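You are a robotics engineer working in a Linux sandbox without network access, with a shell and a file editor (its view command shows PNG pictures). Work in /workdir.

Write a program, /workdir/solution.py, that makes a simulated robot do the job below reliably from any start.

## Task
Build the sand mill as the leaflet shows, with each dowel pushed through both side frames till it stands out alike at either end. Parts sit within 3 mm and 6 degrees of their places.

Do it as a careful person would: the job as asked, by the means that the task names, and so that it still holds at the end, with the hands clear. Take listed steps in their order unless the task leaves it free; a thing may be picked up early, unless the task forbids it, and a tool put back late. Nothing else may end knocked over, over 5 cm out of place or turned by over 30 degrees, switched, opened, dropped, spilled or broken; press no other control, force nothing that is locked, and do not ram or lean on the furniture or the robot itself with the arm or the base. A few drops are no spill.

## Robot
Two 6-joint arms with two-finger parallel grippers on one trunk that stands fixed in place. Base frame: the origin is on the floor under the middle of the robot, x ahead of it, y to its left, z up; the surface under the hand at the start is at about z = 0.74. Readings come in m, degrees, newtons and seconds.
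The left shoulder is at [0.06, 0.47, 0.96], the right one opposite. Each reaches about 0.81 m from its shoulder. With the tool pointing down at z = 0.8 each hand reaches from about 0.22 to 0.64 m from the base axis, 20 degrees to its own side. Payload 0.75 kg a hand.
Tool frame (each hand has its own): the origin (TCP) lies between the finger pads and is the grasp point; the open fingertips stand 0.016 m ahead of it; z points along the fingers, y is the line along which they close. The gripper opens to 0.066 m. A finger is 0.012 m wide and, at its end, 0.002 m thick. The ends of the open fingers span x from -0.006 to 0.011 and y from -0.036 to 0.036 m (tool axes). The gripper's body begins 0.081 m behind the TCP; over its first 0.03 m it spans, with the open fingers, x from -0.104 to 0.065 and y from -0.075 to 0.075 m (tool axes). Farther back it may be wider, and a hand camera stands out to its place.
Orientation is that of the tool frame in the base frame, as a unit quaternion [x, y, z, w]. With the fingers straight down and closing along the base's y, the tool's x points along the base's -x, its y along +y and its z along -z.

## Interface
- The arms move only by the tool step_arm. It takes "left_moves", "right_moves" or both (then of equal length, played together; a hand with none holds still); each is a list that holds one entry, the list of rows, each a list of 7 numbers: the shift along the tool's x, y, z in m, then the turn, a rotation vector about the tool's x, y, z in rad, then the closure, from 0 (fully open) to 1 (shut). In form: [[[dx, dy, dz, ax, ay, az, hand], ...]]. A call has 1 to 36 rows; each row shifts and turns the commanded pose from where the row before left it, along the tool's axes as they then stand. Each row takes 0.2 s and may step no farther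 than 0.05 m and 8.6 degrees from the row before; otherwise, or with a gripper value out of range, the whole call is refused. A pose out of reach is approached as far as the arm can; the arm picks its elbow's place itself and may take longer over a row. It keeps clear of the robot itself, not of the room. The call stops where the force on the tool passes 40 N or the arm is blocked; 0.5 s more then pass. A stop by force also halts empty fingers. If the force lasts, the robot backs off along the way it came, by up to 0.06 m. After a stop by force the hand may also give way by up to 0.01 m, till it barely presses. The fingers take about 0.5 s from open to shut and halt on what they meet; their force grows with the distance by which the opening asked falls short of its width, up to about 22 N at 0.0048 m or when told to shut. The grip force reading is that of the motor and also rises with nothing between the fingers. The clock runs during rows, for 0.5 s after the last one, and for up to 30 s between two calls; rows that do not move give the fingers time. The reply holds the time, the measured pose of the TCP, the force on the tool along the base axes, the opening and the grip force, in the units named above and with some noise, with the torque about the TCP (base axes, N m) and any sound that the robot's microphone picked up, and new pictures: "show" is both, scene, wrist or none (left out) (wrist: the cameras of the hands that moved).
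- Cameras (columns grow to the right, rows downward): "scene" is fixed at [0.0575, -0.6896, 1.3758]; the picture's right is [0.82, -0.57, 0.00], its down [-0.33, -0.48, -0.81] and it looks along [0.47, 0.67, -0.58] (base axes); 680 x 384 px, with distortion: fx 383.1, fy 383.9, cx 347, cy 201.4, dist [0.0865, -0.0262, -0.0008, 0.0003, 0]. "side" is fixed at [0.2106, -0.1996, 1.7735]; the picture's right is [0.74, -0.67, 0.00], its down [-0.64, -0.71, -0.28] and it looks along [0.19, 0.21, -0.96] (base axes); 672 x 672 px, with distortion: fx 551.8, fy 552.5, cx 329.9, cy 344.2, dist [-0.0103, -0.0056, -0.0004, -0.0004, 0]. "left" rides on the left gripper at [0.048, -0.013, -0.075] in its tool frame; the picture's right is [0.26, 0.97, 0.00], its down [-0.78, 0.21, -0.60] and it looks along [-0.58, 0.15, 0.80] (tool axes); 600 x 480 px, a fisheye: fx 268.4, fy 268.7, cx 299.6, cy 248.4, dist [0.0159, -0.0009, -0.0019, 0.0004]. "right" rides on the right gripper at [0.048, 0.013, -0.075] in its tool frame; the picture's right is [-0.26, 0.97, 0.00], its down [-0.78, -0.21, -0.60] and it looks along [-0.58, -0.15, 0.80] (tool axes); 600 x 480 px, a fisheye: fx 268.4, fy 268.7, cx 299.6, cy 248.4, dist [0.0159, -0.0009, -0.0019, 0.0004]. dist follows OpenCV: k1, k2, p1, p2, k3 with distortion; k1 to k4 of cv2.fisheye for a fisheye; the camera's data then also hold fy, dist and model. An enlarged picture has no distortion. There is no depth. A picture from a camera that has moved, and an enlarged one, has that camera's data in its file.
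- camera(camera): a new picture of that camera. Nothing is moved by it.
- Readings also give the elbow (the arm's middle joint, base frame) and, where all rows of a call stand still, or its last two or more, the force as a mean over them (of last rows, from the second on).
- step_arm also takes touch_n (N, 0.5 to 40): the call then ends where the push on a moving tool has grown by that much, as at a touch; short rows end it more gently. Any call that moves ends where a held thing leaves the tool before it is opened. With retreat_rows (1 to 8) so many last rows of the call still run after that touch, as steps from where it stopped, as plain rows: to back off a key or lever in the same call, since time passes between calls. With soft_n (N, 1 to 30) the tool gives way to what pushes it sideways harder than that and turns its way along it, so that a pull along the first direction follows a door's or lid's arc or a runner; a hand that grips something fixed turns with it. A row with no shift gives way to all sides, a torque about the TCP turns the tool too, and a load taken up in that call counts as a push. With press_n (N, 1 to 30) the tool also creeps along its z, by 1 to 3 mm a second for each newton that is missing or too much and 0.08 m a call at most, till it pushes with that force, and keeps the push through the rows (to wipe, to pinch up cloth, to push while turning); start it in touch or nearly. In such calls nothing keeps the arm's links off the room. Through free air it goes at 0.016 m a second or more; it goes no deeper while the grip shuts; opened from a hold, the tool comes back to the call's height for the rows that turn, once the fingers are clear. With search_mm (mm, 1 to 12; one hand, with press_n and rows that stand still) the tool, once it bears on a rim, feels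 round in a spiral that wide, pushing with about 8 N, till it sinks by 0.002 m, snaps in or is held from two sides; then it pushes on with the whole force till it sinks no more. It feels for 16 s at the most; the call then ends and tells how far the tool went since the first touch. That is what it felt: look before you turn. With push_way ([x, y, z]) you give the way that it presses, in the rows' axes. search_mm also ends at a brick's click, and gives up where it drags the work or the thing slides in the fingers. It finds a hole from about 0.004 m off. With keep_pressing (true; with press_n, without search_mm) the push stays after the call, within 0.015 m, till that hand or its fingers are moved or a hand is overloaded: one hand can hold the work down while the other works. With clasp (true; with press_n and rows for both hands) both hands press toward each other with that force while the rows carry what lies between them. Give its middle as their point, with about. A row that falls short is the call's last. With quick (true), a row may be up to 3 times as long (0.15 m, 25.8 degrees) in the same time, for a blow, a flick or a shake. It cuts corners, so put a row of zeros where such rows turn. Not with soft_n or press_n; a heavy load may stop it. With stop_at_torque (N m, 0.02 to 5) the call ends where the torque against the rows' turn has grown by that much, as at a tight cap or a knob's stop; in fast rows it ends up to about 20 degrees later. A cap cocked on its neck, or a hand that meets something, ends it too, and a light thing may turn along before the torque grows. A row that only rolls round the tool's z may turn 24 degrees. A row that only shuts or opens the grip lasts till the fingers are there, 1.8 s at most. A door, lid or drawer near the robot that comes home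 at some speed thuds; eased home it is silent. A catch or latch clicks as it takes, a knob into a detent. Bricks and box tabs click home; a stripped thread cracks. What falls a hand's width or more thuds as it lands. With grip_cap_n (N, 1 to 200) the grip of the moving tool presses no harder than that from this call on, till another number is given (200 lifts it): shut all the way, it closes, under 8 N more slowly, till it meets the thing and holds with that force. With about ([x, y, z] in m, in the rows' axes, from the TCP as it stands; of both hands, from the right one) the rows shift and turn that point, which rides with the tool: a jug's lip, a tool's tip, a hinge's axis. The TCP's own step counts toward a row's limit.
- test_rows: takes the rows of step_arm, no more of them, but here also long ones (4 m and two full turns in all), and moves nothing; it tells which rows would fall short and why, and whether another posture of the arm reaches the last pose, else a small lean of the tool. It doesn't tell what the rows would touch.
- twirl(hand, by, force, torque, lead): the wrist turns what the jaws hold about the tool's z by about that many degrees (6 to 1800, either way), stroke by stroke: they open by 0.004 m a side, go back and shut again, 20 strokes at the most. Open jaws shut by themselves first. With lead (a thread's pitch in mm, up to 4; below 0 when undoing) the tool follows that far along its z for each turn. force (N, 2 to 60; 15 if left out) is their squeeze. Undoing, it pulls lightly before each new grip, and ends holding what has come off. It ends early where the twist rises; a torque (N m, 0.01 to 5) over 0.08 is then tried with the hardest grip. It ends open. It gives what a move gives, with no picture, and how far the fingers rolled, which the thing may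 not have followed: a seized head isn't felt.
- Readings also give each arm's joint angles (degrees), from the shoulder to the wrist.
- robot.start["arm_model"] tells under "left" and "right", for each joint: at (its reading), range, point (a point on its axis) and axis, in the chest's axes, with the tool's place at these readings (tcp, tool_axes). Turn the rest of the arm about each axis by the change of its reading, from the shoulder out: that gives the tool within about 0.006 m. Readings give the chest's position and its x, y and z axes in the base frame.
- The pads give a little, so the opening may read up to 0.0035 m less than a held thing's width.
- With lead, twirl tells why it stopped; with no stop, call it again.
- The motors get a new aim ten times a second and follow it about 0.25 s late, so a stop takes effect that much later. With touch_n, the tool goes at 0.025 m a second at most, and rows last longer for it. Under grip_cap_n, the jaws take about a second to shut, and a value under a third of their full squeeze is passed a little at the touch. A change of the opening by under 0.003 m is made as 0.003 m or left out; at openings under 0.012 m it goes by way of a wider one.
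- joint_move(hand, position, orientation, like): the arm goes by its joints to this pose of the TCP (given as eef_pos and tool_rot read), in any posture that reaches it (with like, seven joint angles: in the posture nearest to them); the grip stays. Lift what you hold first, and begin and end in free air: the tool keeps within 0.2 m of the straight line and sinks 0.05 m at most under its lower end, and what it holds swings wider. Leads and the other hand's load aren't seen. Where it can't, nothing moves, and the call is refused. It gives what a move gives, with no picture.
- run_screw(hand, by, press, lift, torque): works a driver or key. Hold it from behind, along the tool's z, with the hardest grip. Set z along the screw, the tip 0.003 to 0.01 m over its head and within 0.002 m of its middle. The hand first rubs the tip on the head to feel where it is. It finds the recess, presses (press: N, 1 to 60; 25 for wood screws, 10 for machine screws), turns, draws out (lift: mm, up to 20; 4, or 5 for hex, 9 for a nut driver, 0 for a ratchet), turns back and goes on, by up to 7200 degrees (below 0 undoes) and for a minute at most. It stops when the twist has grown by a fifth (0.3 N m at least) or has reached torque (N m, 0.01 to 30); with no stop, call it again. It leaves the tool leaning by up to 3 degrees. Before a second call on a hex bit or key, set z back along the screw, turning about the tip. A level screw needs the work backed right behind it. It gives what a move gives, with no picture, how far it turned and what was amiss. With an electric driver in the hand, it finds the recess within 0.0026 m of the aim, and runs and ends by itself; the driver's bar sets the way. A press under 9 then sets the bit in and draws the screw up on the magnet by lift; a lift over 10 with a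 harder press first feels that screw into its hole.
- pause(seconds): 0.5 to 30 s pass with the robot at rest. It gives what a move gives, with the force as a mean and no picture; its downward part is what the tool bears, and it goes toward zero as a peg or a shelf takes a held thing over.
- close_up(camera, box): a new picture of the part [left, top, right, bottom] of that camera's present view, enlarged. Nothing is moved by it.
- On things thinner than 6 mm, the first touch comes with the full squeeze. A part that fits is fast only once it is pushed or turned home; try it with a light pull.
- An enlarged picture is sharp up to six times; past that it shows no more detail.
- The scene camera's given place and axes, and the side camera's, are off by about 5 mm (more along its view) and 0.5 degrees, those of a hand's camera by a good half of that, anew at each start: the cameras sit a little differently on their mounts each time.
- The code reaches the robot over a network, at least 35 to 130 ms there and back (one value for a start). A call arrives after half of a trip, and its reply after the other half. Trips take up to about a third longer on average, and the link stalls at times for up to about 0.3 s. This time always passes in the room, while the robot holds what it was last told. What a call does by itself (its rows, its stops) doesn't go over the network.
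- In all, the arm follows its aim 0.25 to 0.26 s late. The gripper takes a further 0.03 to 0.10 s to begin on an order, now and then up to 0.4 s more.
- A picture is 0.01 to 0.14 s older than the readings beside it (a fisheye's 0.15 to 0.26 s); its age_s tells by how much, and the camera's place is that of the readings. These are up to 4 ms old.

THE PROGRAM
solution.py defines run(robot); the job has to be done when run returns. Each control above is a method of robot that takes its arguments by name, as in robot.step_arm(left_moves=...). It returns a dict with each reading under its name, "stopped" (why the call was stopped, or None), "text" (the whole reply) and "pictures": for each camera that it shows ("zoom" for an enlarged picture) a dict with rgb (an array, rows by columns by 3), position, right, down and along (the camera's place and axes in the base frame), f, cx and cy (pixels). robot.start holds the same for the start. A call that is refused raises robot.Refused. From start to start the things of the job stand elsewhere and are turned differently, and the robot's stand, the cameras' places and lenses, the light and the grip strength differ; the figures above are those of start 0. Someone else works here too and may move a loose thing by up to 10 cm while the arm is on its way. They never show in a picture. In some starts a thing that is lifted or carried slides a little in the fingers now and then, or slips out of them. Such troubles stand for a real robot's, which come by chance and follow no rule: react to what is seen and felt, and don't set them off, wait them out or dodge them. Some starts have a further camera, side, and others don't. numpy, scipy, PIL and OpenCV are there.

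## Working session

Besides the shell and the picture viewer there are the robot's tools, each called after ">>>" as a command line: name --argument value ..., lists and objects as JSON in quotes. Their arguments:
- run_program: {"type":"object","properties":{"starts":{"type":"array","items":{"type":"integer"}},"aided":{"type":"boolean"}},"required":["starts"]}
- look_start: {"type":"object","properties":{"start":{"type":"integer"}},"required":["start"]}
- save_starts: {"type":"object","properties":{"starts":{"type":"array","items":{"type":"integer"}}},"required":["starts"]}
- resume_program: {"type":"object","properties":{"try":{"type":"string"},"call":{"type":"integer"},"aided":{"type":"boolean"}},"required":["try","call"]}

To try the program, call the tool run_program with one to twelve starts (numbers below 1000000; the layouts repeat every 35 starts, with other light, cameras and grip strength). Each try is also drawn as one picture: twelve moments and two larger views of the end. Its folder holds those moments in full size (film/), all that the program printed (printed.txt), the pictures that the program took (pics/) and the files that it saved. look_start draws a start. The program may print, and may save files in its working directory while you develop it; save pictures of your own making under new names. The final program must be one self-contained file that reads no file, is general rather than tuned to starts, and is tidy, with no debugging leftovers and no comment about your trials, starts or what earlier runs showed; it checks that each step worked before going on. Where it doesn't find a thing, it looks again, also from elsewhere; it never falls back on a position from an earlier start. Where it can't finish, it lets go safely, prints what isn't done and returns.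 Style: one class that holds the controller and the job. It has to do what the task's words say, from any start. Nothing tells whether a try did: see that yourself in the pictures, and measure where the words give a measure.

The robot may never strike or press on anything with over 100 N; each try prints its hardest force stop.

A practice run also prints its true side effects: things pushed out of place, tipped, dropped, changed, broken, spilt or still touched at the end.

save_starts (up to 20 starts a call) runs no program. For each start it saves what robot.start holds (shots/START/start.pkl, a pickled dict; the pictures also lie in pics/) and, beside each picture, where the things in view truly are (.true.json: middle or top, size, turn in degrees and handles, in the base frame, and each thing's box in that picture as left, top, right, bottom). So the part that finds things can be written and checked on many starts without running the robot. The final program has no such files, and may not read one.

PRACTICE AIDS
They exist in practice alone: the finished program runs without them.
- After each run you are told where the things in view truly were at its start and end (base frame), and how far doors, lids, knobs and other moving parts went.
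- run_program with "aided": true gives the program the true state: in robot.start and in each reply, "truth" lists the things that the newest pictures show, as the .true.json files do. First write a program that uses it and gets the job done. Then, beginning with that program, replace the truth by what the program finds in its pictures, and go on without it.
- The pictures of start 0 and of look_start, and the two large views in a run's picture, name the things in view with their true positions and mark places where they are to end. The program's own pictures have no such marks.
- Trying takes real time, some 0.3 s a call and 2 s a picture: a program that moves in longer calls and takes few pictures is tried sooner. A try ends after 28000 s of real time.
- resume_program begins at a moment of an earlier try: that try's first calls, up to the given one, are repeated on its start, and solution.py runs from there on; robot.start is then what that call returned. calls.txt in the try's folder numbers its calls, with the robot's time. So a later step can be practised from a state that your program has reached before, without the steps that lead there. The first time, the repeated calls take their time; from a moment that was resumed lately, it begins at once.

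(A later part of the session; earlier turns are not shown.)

```bash
cd /workdir && wc -l src/*.py && cat src/i_job.py
```

```text
    93 src/a_head.py
   222 src/b_shapes.py
   280 src/c_vision.py
   147 src/c_vision2.py
   186 src/d_arm.py
    96 src/d_holds.py
   253 src/e_core.py
   119 src/f_sight.py
   174 src/f_sight2.py
   158 src/g_plan.py
   225 src/h_handle.py
   100 src/h_site.py
   555 src/i_job.py
   149 src/k_run.py
  2757 total

    # ------------------------------------------------------------ the job

    def across_frames(self, x, z):
        """The pose midway between the frames at a place of their outline, its y leading through both."""
        a, b = (apply(self.place(name), np.array([x, 0, z]) * MM) for name in self.frames)
        base = self.place("base")[:3, :3]
        y = unit(a - b) * np.sign((a - b) @ base[:, 1])
        ahead = unit(np.cross(y, base[:, 2]))
        return pose((a + b) / 2, np.column_stack([ahead, y, np.cross(ahead, y)]))

    def turn_costs(self, hand, goal, away):
        """The turns that leave the held part as it is, and how hard it is to set it in each."""
        name = self.held(hand)
        turns, short = symmetries(self.kind[name], 5), shift(y=-SHORT * (name in self.dowels))
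        cost = self.efforts(hand, goal @ turns @ short @ inv(self.local[name]), self.opening[hand] + 1, 0,
                            self.obstacles(but=[name]), away)
        if np.isinf(cost.min()):
            self.hold[hand] = None
            raise Setback(f"the {name} lies badly in the fingers")
        order = np.argsort(cost)[:np.isfinite(cost).sum()]
        return turns[order], cost[order]

    def offset(self, name, goal, way):
        """How far the part's leading end is beside its line into the goal, and how far it has to go."""
        points = SHAPES[self.kind[name]]["points"]
        ahead = points @ goal[:3, :3].T @ way
        points = points[ahead > ahead.max() - 13 * MM]
        rest = apply(goal, points) - apply(self.place(name), points)
        return norm(rest - np.outer(rest @ way, way)).max() / MM, (rest @ way).max() / MM

    def bring(self, hand, goal):
        """The pose of the tool at which the held part is at the goal."""
        return goal @ inv(self.local[self.held(hand)])

    def jostled(self, mm=0.7, lean=0.3):
        """Allows for the mill having given way to a touch: it slides, and its frames lean in their slots."""
        self.loosen("base", spread((mm, mm, 0.05), (0.03, 0.03, 0.4 * mm)))
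        together, coupled = np.zeros(len(self.cover)), self.parent["deck"] == "base"
        for name in self.kind:
            if self.parent[name] == "base" and name != "tray":
                slide = adjoint(inv(self.local[name])) @ np.r_[-Y * self.local[name][2, 3] * DEG, 0, 0, 0]
                together[self.block[name]] = own = (LEANING if name in self.frames else slide) * lean
                self.loosen(name, spread(0.1, 0.05) * (name not in self.frames) + np.outer(own, own) * (0.02 if coupled else 0.5))
        self.cover += np.outer(together, together)

    def line_up(self, hand, goal, way, distance, mates, mouth=None):
        """Brings the held part in line with the goal, that many millimetres before it, as both cameras see it."""
        name = self.held(hand)
        for _ in range(4):
            self.line(hand, self.bring(hand, pose(-distance * MM * way) @ goal()), 0.3)
            self.loosen(name, self.slip(name, 0.5, 1))
            before = self.offset(name, goal(), way)[0]
            if not any([self.look(eye, *mates, name, at=mouth)[-1] for eye in (OTHER[hand], hand)]):
                raise Setback(f"the {name} has slipped", name)
            say('   lined up',before,self.offset(name, goal(), way))
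            if self.offset(name, goal(), way)[0] < 1.5:
                return

    def advance(self, hand, goal, depth, way=-Z):
        """Moves the held part that way to the goal; False if it is stopped. Around the mouth, which lies so many
        millimetres before the goal, it goes in small steps, and it enters only in line."""
        name, stalls, waits = self.held(hand), 0, 0
        aside, left = self.offset(name, goal(), way)
        least = left
        while left > 1.2 and stalls < 3:
            wait = depth - 1 < left < depth + 6 and aside > 1.0 and waits < 6
            step = max(0, left - 14, min(left - 3, depth + 3) if left > depth - 4 else 0)
            to_go = max(left, depth + 2) if wait else step - 2 * stalls
            self.line(hand, self.bring(hand, pose(-to_go * MM * way) @ goal()), 0.12, to_go > depth - 2 and not stalls)
            aside, left = self.offset(name, goal(), way)
            waits, stalls, least = waits + wait, 0 if wait or least - left > 1 else stalls + 1, min(least, left)
            say('   advance %.1f -> %.1f aside %.1f'%(to_go,left,aside),self.reply[hand+'_ft_force'])
        return left < 3

    def mill(self):
        """The parts that a dowel is measured against."""
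        return ["base", *(name for name in (*self.frames, "deck") if name in self.fitted)]

    def aligned(self, name, goal):
        """The goal for a round part, turned about its axis as the part is."""
        return goal @ nearest(symmetries(self.kind[name], 1), inv(goal) @ self.place(name))

    def to_go(self, dowel):
        """How many millimetres a dowel that has entered its hole is short of its place."""
        return -(inv(self.fitted[dowel]()) @ self.place(dowel))[1, 3] / MM

    def thread(self, dowel):
        """Takes in that a dowel's axis leads through the holes that it has passed."""
        for y in (-25, 25):
            hole = (inv(self.place(dowel)) @ self.fitted[dowel]() @ shift(y=y))[:3, 3]
            if abs(hole[1]) < 45 * MM:
                self.assume((adjoint(pose(-hole)) @ self.rates(dowel, "base"))[[0, 2]], hole[::2], 0.3 * MM)

    def track(self, hand):
        """Measures the held dowel and the mill, either of which may have given way."""
        name = self.held(hand)
        self.jostled(0.7, 1.2)
        self.loosen(name, self.slip(name, 0.5, 2))
        for eye in (OTHER[hand], hand):
            self.look(eye, *self.mill(), name)
        if name in self.fitted:
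            self.thread(name)

    def enter(self, hand, goal):
        """Brings the held dowel's tip into the hole of the nearer frame."""
        name, way = self.held(hand), goal()[:3, 1]
        self.limit_grip(hand, LIGHT_GRIP)
        for _ in range(5):
            self.line_up(hand, goal, way, 81, self.mill(), apply(goal(), -0.028 * Y))
            self.advance(hand, lambda: goal() @ shift(y=-70.5), 5.5, way)
            self.track(hand)
            aside, left = self.offset(name, goal(), way)
            say('   ENTERED',aside,left)
            if aside < 2.5 and left < 73.5:
                self.fitted[name] = goal
                return
        raise Setback(f"the {name} doesn't find its hole")

    def centre(self, hand, goal):
        """Holds a wheel in line with the holes, its hub close behind the nearer frame: leaning with the push, that
        frame would clamp the dowel. It is held a little high, since the frames lift easily."""
        wheel, way = self.held(hand), goal()[:3, 1]
        self.loosen(wheel, self.slip(wheel, 0.2, 1))
        self.look(hand, *self.mill(), wheel)
        along = (self.place("base") - goal())[:3, 3] @ way - HUB_REACH * MM
        place = pose(along * way + 0.5 * MM * Z) @ self.aligned(wheel, goal())
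        for tolerance in np.arange(0.6, 1.1, 0.05):
            if np.abs((place - self.place(wheel))[:3, 3] @ self.place("base")[:3, :3] * [1, 0.7, 1]).max() < tolerance * MM:
                break
            self.line(hand, self.bring(hand, place), 0.12, wheel not in self.fitted)
        say('   centred',round(tolerance,2),mmdeg(inv(self.place("base"))@self.place(wheel)@inv(place)@pose(place[:3,3],self.place("base")[:3,:3]))[3:],(self.place(wheel)-place)[:3,3]@self.place("base")[:3,:3]/MM)

    def regrip(self, hand, way):
        """Takes a new hold of a wheel that hangs on its dowel, so that it lies as the dowel wants it."""
        wheel = self.held(hand)
        pushed = (self.place(wheel) - self.place("base"))[:3, 3] @ way + HUB_REACH * MM
        if pushed > 0.8 * MM:
            self.line(hand, pose(-pushed * way) @ self.place(hand), 0.12, False)
        self.set_opening(hand, self.opening[hand] + 4)
        self.set_opening(hand, 0, 6)
        self.loosen(wheel, self.slip(wheel, 1.5, 3))
        say('   regripped',pushed/MM,self.opening[hand])

    def leading(self, hand):
        """Gives the tool's pose, turned as it is now, for a place of the held dowel's rear end."""
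        name = self.held(hand)
        turn = pose(turn=(inv(self.fitted[name]()) @ self.place(hand))[:3, :3])
        return lambda to_go, x=0, z=0: (self.fitted[name]() @ shift(x, -40 - to_go, z) @ turn
                                        @ pose(-apply(self.local[name], -0.04 * Y)))

    def feed(self, hand, depth):
        """Pushes the held dowel on, a little at a time, till its tip is so many millimetres deep in the far frame. The
        hand only leads its rear end. Where it gets no farther, it backs off and aims anew, and then circles as it goes."""
        name, wheel, lead = self.held(hand), self.held(OTHER[hand]), self.leading(hand)
        goal = self.fitted[name]

        def end():
            return 51 - abs((inv(self.place(self.frames[0])) @ goal())[1, 3]) / MM - depth

        def progress():
            return (self.place(name) - self.place("base"))[:3, 3] @ goal()[:3, 1] / MM

        stalls, start = 0, progress()
        farthest = start
        while self.to_go(name) > end() + (2.5 if stalls else 1):
            if stalls > 7:
                raise Setback(f"the {name} doesn't go through")
            radius = (0, 0, 1.2, 1.8, 0, 2.4, 1.2, 1.8)[stalls]
            if stalls:
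                self.line(hand, lead(self.to_go(name) + 2.5), 0.12, False)
                self.track(hand)
                if wheel and stalls % 2 and self.to_go(name) < 58:
                    self.regrip(OTHER[hand], goal()[:3, 1])
                elif wheel:
                    self.centre(OTHER[hand], lambda: goal() @ about(1, 60 * stalls) @ shift(0.7 * (stalls > 2)))
            waiting = self.to_go(name)
            for _ in range(6 if stalls or farthest == start else 0):
                if norm((lead(self.to_go(name)) - self.place(hand))[:3, 3]) > 0.7 * MM:
                    self.line(hand, lead(waiting), 0.12, False)
            for _ in range(3):
                before = self.to_go(name)
                if radius:
                    share = np.linspace(0, 1, 9)[1:]
                    self.play(hand, lead(before - 4 * share, radius * np.sin(7 * share), radius * np.cos(7 * share)))
                else:
                    self.line(hand, lead(max(before - 3.5, end() - 1.5)), 0.12, False)
                say('   feed r%.1f'%radius,mmdeg(inv(goal())@self.place(name)@shift(y=-40))+[0,40,0,0,0,0],self.reply[hand+'_ft_force'],self.reply[OTHER[hand]+'_ft_force'])
                if not end() < self.to_go(name) < before - 1.8:
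                    break
            self.track(hand)
            say('   FED',stalls,'end %.1f'%end(),mmdeg(inv(goal())@self.place(name))[[0,1,2,3,5]],wheel and np.round((inv(goal())@self.place(wheel))[:3,3]/MM,1),np.round([self.lean(f) for f in self.frames],1),mmdeg(self.place('base'))[[0,1,5]])
            stalls, farthest = 0 if progress() > farthest + 1.5 else stalls + 1, max(farthest, progress())
            if wheel and self.to_go(name) < 64:
                self.fitted[wheel] = goal

    def pull_out(self, hand):
        """Draws the held dowel back out of the nearer frame, unless it is stuck there. Its rear end is held low,
        since the frame leans after it."""
        name, lead = self.held(hand), self.leading(hand)
        self.limit_grip(hand, LIGHT_GRIP)
        expected = self.to_go(name) - 7
        while expected < self.to_go(name) < 80:
            self.line(hand, shift(z=-3) @ lead(self.to_go(name) + 5), 0.12, False)
            self.track(hand)
            expected += 3
            say('   pulled',self.to_go(name))
        self.limit_grip(hand, 200)
        if self.to_go(name) > 76:
            del self.fitted[name]
            self.fitted.pop(self.held(OTHER[hand]), None)

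    def seat(self, name, target, depth, mates, parent, force=4):
        """Sets a part straight down into its place, which it enters by that many millimetres."""
        away = (depth + 20) * MM * Z
        self.empty_hands(but=name)
        hand = self.fetch(name, self.worth(name, target()[None], away))
        turn = self.turn_costs(hand, target(), away)[0][0]
        tools = self.bring(hand, shift(z=[0, depth + 20]) @ target() @ turn)
        self.clear_for(hand, tools, None)
        self.go(hand, self.joints(hand, tools[1]))
        self.check_hold(hand)
        self.watch(OTHER[hand], apply(target(), SHAPES[self.kind[name]]["points"].mean(0) / 2), [name, *mates],
                   hand_shapes(hand, tools[0], self.opening[hand] + SLACK))
        if self.look(OTHER[hand], *mates, name, close=True)[0] is False:
            raise Setback(f"the {mates[0]} isn't where it was", mates[0])
        for _ in range(3):
            self.line_up(hand, lambda: target() @ turn, -Z, depth + 6, mates)
            if self.advance(hand, lambda: target() @ turn, depth):
                self.press(hand, -force * Z)
            self.jostled()
            self.loosen(name, self.slip(name, 2, 1.5))
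            for eye in (hand, OTHER[hand]):
                self.look(eye, *mates, name)
            if self.offset(name, target() @ turn, -Z)[1] < 3:
                break
            self.line(hand, shift(z=8) @ self.place(hand), 0.15, False)
        else:
            self.hold[hand] = None
            raise Setback(f"the {name} didn't go in")
        self.let_go(hand, parent, steady=target() @ turn if name in self.frames else None)
        self.fitted[name] = target
        self.jostled(0.7, 1.5)
        self.look(OTHER[hand], *mates, name, close=True)
        self.check_seat(name)
        if name in self.frames:
            lean = exp(-self.lean(name) * LEANING)
            self.add(name, "base", inv(self.place("base")) @ target() @ lean, spread(0.15, 0.08) + np.outer(LEANING, LEANING))
        self.settle()

    def check_seat(self, *names):
        self.examine(*names)
        for name in names:
            off = inv(self.fitted[name]()) @ self.place(name)
            if norm(off[:3, 3]) > 2.8 * MM or off[2, 2] < np.cos(5 * DEG):
                del self.fitted[name]
                raise Setback(f"the {name} doesn't sit in its place")

    def first_hold(self, name, target, away, hands):
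        value = self.worth(name, target @ shift(y=[-SHORT, SHORT] if name in self.dowels else [0]), away, hands)
        return {hand: np.where(np.arange(len(value[hand])) == 0, value[hand], np.inf) for hand in HANDS}

    def take_up(self, dowel, wheel, target):
        """Gets a dowel ready beside the mill, and then a wheel into the other hand."""
< truncated lines 281-290 >
...oll @ shift(y=-110))))
        self.check_hold(pusher)
        self.fetch(wheel, self.first_hold(wheel, target(), 0.06 * Z, [holder]))
        if not self.held(pusher):
            raise Setback(f"the {wheel} wheel is hard to get at")

    def pair(self, target):
        """The turns for the held wheel and the held dowel at which the two hands have the most room."""
        holder, pusher = self.holder, OTHER[self.holder]
        rolls, roll_costs = self.turn_costs(pusher, target, 0.1 * target[:3, 1])
        pushing = self.joints(pusher, self.bring(pusher, target @ rolls @ shift(y=-20)))
        roll_costs = roll_costs + 0.3 * np.abs(pushing - self.q[pusher]).max(1)
        best = (np.inf,)
        for turn, cost in zip(*self.turn_costs(holder, target, 0.06 * Z)):
            shapes = [s for tool in self.bring(holder, shift(z=[0, 40]) @ target @ turn) for s in hand_shapes(holder, tool, 52)]
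            total = cost + roll_costs + 3 * np.maximum(1 - self.gaps(pusher, pushing, boxes_of(shapes), 11) / 0.04, 0) ** 2
            if total.min() < best[0]:
                best = (total.min(), turn, rolls[total.argmin()])
        return best[1:]

    def axle(self, dowel, hole, wheel):
        """Holds a wheel between the frames and pushes a dowel through all three."""
        def target():
            return self.across_frames(*HOLES[hole])

        holder, pusher = self.holder, OTHER[self.holder]
        if (self.held(holder), self.hold.get(holder), self.held(pusher), self.hold.get(pusher)) != (wheel, 0, dowel, 0):
            self.take_up(dowel, wheel, target)
        turn, roll = self.pair(target())
        way = (target() @ roll)[:3, 1]

        def goal():
            return target() @ roll

        def waiting():
            return pose(-MM * way) @ target() @ turn

        self.go(pusher, self.joints(pusher, self.bring(pusher, goal() @ shift(y=-110))))
        self.check_hold(pusher)
        self.go(holder, self.joints(holder, self.bring(holder, self.across_frames(0, 165) @ turn)))
        self.check_hold(holder)
        self.look(holder, *self.mill())
        if abs(self.worst_lean()) > 2:
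            raise Setback("the frames lean")
        self.line_up(holder, waiting, -Z, 62, self.mill())
        self.advance(holder, lambda: shift(z=26) @ waiting(), 14)
        self.line(pusher, self.bring(pusher, goal() @ shift(y=-88)), 0.3)
        self.loosen(wheel, self.slip(wheel, 1, 2))
        for eye in (pusher, holder):
            self.look(eye, *self.mill(), wheel, at=self.place(wheel)[:3, 3])
        if not self.advance(holder, waiting, 40):
            raise Setback(f"the {wheel} wheel didn't go in")
        self.limit_grip(holder, LIGHT_GRIP)
        self.centre(holder, goal)
        self.enter(pusher, goal)
        self.push_home(pusher)
        self.settle()

    def sweep(self, hand, way, length):
        """The room that a hand needs to go on that way for so many millimetres."""
        return [shape for share in (0.5, 1)
                for shape in hand_shapes(hand, pose(share * length * MM * way) @ self.place(hand), 24)]

    def push_home(self, hand):
        """Pushes a dowel up to the far frame and through it, and the rest of the way with the fingertips.
        A wheel is held till the dowel lies in both frames: let go sooner, it would cock and clamp the dowel."""
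        name, other = self.held(hand), OTHER[hand]
        wheel, goal = self.held(other), self.fitted[name]
        if wheel:
            self.centre(other, goal)
            self.feed(hand, 5)
            self.let_go(other, "base", 110)
            self.limit_grip(other, 200)
            self.brace(other, goal()[:3, 1], name, self.sweep(hand, goal()[:3, 1], 30))
            self.track(hand)
        self.feed(hand, -4)
        self.feed(hand, 7)
        status(self)
        self.let_go(hand, "base", 25)
        self.limit_grip(hand, 200)
        self.jostled(0.7, 1)
        self.loosen(name, spread((0.3, 1.5, 0.3), 0.5))
        self.nudge(name, [hand], braced=True)

    def resume(self, dowel):
        """Takes hold again of a dowel that is only part of the way in, and pushes it home."""
        target, left = self.fitted[dowel], abs(self.to_go(dowel))
        turns = symmetries("dowel", 5)
        turns = turns[turns[:, 1, 1] * self.to_go(dowel) > 0]
        way, tools = (target() @ turns[0])[:3, 1], target() @ turns @ PUSHING
        costs = {hand: self.efforts(hand, tools, 10, 0, self.obstacles(but=[dowel]), left * MM * way) for hand in HANDS}
        hand = min(HANDS, key=lambda h: costs[h].min())
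        if np.isinf(costs[hand].min()):
            raise Setback(f"the end of the {dowel} is out of reach")
        roll = turns[costs[hand].argmin()]
        turn = nearest(symmetries("dowel", 5), inv(self.place(dowel)) @ target() @ roll)
        self.grip(hand, dowel, 0, turn @ HOLDS["dowel"]["tool"][0])
        self.fitted[dowel] = lambda: target() @ roll
        self.limit_grip(hand, LIGHT_GRIP)
        self.line(hand, self.bring(hand, self.aligned(dowel, target() @ roll @ shift(y=-left))), 0.12, False)
        wheel = dict(zip(self.dowels, WHEELS)).get(dowel)
        if wheel is None:
            self.brace(OTHER[hand], way, dowel, self.sweep(hand, way, left))
        elif wheel in self.fitted:
            self.catch(OTHER[hand], wheel, target(), self.sweep(hand, way, left - SHORT))
        else:
            self.pull_out(hand)
            raise Setback(f"the {dowel} has missed its wheel")
        self.track(hand)
        self.push_home(hand)

    def catch(self, hand, wheel, target, keep_clear):
        """Takes hold again of a wheel that hangs on its dowel."""
        self.add(wheel, "base", inv(self.place("base")) @ self.aligned(wheel, target), spread((1, 2, 1), (2, 15, 2)))
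        grasps = symmetries(wheel, 5) @ HOLDS[wheel]["tool"][0]
        costs = self.efforts(hand, self.place(wheel) @ grasps, 38, 0, self.obstacles(but=[wheel], more=keep_clear), 0.06 * Z)
        tool = self.place(wheel) @ grasps[costs.argmin()]
        self.set_opening(hand, FULL_OPENING)
        self.go(hand, self.joints(hand, tool @ shift(z=-110)), False)
        self.look(hand, *self.mill(), wheel, at=target[:3, 3])
        self.grip(hand, wheel, 0, self.aligned(wheel, inv(self.place(wheel)) @ tool @ inv(HOLDS[wheel]["tool"][0])) @ HOLDS[wheel]["tool"][0])
        self.limit_grip(hand, LIGHT_GRIP)

    def lean(self, frame):
        return (inv(self.place("base")) @ self.place(frame))[1, 2] / DEG

    def worst_lean(self):
        return max(map(self.lean, self.frames), key=abs) if {*NAMES["frame"]} <= {*self.fitted} else 0

    def worst_dowel(self):
        """How many millimetres the dowel is off its place that is the farthest off, and its name."""
        return max(((abs(self.to_go(name)), name) for name in self.dowels if name in self.fitted), default=(0, None))

    def vagueness(self, name):
        """How far, in millimetres, a fitted part's ends may be from where they are thought to be in the mill."""
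        kind = self.kind[name]
        scale = np.repeat([1, norm(SHAPES[kind]["points"]).max()], 3)
        if HOLDS[kind]["axis"] is not None:
            scale[3 + HOLDS[kind]["axis"]] = 0
        return np.sqrt((np.diag(self.doubt(name, "base")) * scale ** 2).max()) / MM

    def examine(self, *names):
        """Measures fitted parts against the base, from new places as long as one of them is in doubt."""
        for hand in HANDS:
            self.look(hand, "base", *names)
        for hand in HANDS * 2 + (None,):
            for name in {*names} & {*self.dowels}:
                self.thread(name)
            vague = [name for name in names if self.vagueness(name) > 0.8]
            say('   vague',[(n,round(self.vagueness(n),2)) for n in names])
            if not vague:
                return
            if hand is None:
                raise Setback(f"the {vague[0]} isn't where it was put", vague[0])
            self.watch(hand, apply(self.place(vague[0]), SHAPES[self.kind[vague[0]]]["points"]).mean(0), ["base", *vague])
            self.look(hand, "base", *names, close=True)

    def brace_plan(self, hand, way, watched=None, keep_clear=()):
        """The cost, the tool's pose on the base, and the opening with which a hand would brace the mill."""
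        base = self.place("base")
        tools, openings, cost = BRACES["deck" in self.fitted]
        tools = about(2, 180 * (way @ base[:3, 1] < 0)) @ tools
        beside = self.beside(way) @ base @ tools
        cost = self.efforts(hand, beside, openings - SLACK, cost, self.obstacles(more=keep_clear), 0 * Z)
        cost += 0.3 * np.nan_to_num(np.abs(self.joints(hand, beside) - self.q[hand]).max(1))
        for k in np.flatnonzero(np.isfinite(cost)) if watched else ():
            gap = self.gaps(hand, self.joints(hand, beside[k]), boxes_of(keep_clear), openings[k])
            cost[k] += 4 * max(1 - gap / 0.04, 0) ** 2 - 0.4 * self.insight(hand, beside[k], watched)
        return cost.min(), tools[cost.argmin()], openings[cost.argmin()]

    def beside(self, way):
        """The shift that takes bracing fingers clear of frames which lean that way."""
        lean = max(self.lean(name) * np.sign(way @ self.place("base")[:3, 1]) for name in self.frames)
        return pose((5 * MM + 0.16 * DEG * (lean if "deck" in self.fitted else max(lean, 0))) * way)

    def brace(self, hand, way, watched=None, keep_clear=()):
        """Stands the frames upright and holds them against a push that way: leaning, they would clamp a dowel."""
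        cost, tool, opening = self.brace_plan(hand, way, watched, keep_clear)
        if np.isinf(cost):
            raise Setback(f"the {hand} hand can't steady the frames")
        if not watched:
            self.clear_for(hand, self.place("base") @ tool @ shift(z=[0, -45]), opening)
        self.set_opening(hand, opening)
        self.go(hand, self.joints(hand, self.beside(way) @ self.place("base") @ tool @ shift(z=-45)), not watched)
        self.look(hand, *self.mill())
        for back in (18, 0):
            self.line(hand, self.beside(way) @ self.place("base") @ tool @ shift(z=-back), 0.3)
        self.line(hand, self.place("base") @ tool, 0.1, False)
        self.stand_firm(hand, self.place("base") @ tool)
        self.jostled(0.4, 2.5)
        for name in self.frames:
            if self.lean(name) * way @ self.place("base")[:3, 1] > 0:
                self.assume(self.rates(name, "base")[3:4], [self.lean(name) * DEG], DEG)
        self.look(hand, *self.mill())
        say('   braced',mmdeg(inv(self.place("base") @ tool)@self.place(hand)),'lean',[round(self.lean(f),1) for f in self.frames])

    def unbrace(self, hand, way):
        self.line(hand, pose(4 * MM * way) @ self.place(hand) @ shift(z=-3), 0.15)
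        self.draw_back(hand, 45)
        self.jostled(0.3, 1.5)

    def nudge(self, dowel, hands=HANDS, braced=False):
        """Pushes a dowel by its end, with shut fingertips, till it stands out alike. Gripped, it would bind."""
        target, sign = self.fitted[dowel], np.sign(self.to_go(dowel))
        way, turns = sign * target()[:3, 1], symmetries("dowel", 5)
        tips = (turns[turns[:, 1, 1] * sign > 0, None] @ FINGERTIPS).reshape(-1, 4, 4)

        def tool(to_go, tip):
            return pose(-to_go * MM * way) @ target() @ tip

        def left():
            return sign * self.to_go(dowel)

        costs = {hand: self.efforts(hand, tool(0, tips), -SLACK, 0, self.obstacles(but=[dowel]), (left() + 15) * MM * way)
                 + np.nan_to_num(np.abs(self.joints(hand, tool(0, tips)) - self.q[hand]).max(1)) * (4 if braced else 0.3)
                 for hand in hands}
        hand = min(hands, key=lambda h: costs[h].min())
        if np.isinf(costs[hand].min()):
            raise Setback(f"the end of the {dowel} is out of reach")
        tip, mates = tips[costs[hand].argmin()], ["base", *self.frames, dowel]
        self.set_opening(hand, 0)
        self.go(hand, self.joints(hand, tool(left() + 15, tip)), not braced)
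        if not braced:
            self.brace(OTHER[hand], way, dowel, self.sweep(hand, way, left() + 15))
        for eye in (OTHER[hand], hand):
            self.look(eye, *mates, at=apply(self.place(dowel), np.zeros(3)) if eye != hand else None)
        self.trim(hand, tool(left() + 4, tip), 1.0)
        for _ in range(10):
            say('   nudge left',left(),mmdeg(inv(tool(left(),tip))@self.place(hand)),'lean',[round(self.lean(f),1) for f in self.frames],self.reply[hand+'_ft_force'])
            if left() < 0.7:
                break
            self.line(hand, tool(max(left() - 8, 0.25 * left() - 0.5), tip), 0.1, False)
            pushed = max((self.place(hand) - tool(left(), tip))[:3, 3] @ way, 0)
            self.local[dowel] = inv(self.place("base")) @ pose(pushed * way) @ self.place(dowel)
            self.jostled(0.4, 0.7)
            self.loosen(dowel, spread((0.2, 1, 0.2), 0.2))
            for eye in (OTHER[hand], hand):
                self.look(eye, *mates)
        self.line(hand, tool(20, tip), 0.3)
        self.unbrace(OTHER[hand], way)

    def settle(self):
        """Sees to it that the frames stand upright and the dowels stand out alike."""
        for _ in range(8):
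            self.examine(*(name for name in self.fitted if name in (*self.frames, *self.dowels, "deck")))
            status(self)
            off, dowel = self.worst_dowel()
            if off > 23:
                self.resume(dowel)
            elif abs(self.worst_lean()) > 1.3:
                way = np.sign(self.worst_lean()) * self.place("base")[:3, 1]
                hand = min(HANDS, key=lambda h: self.brace_plan(h, way)[0])
                self.brace(hand, way)
                self.unbrace(hand, way)
            elif off > 1.7:
                self.nudge(dowel)
            else:
                return
        raise Setback("the mill doesn't come straight")

    def pin(self, dowel, hole):
        """Pushes a dowel through the tabs above the deck."""
        def target():
            return self.across_frames(*HOLES[hole])

        self.empty_hands(but=dowel)
        self.clear_site()
        _, hand, way, _ = self.push_plan(self.place("base"), hole, HANDS, self.obstacles(but=[dowel]))
        if hand is None:
            raise Setback(f"there is no room to push the {dowel} in")
        self.fetch(dowel, self.first_hold(dowel, target(), 0.1 * way, [hand]))
        rolls, costs = self.turn_costs(hand, target(), 0.1 * way)
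        roll = rolls[np.argmin(costs + 10 * ((target() @ rolls)[:, :3, 1] @ way < 0))]
        tools = self.bring(hand, target() @ roll @ shift(y=[0, -50, -100]))
        self.clear_for(hand, tools, None)
        self.go(hand, self.joints(hand, tools[2]))
        self.check_hold(hand)
        way = (target() @ roll)[:3, 1]
        self.brace(OTHER[hand], way, "deck", self.sweep(hand, way, 100))
        self.enter(hand, lambda: target() @ roll)
        self.push_home(hand)
        self.settle()
```

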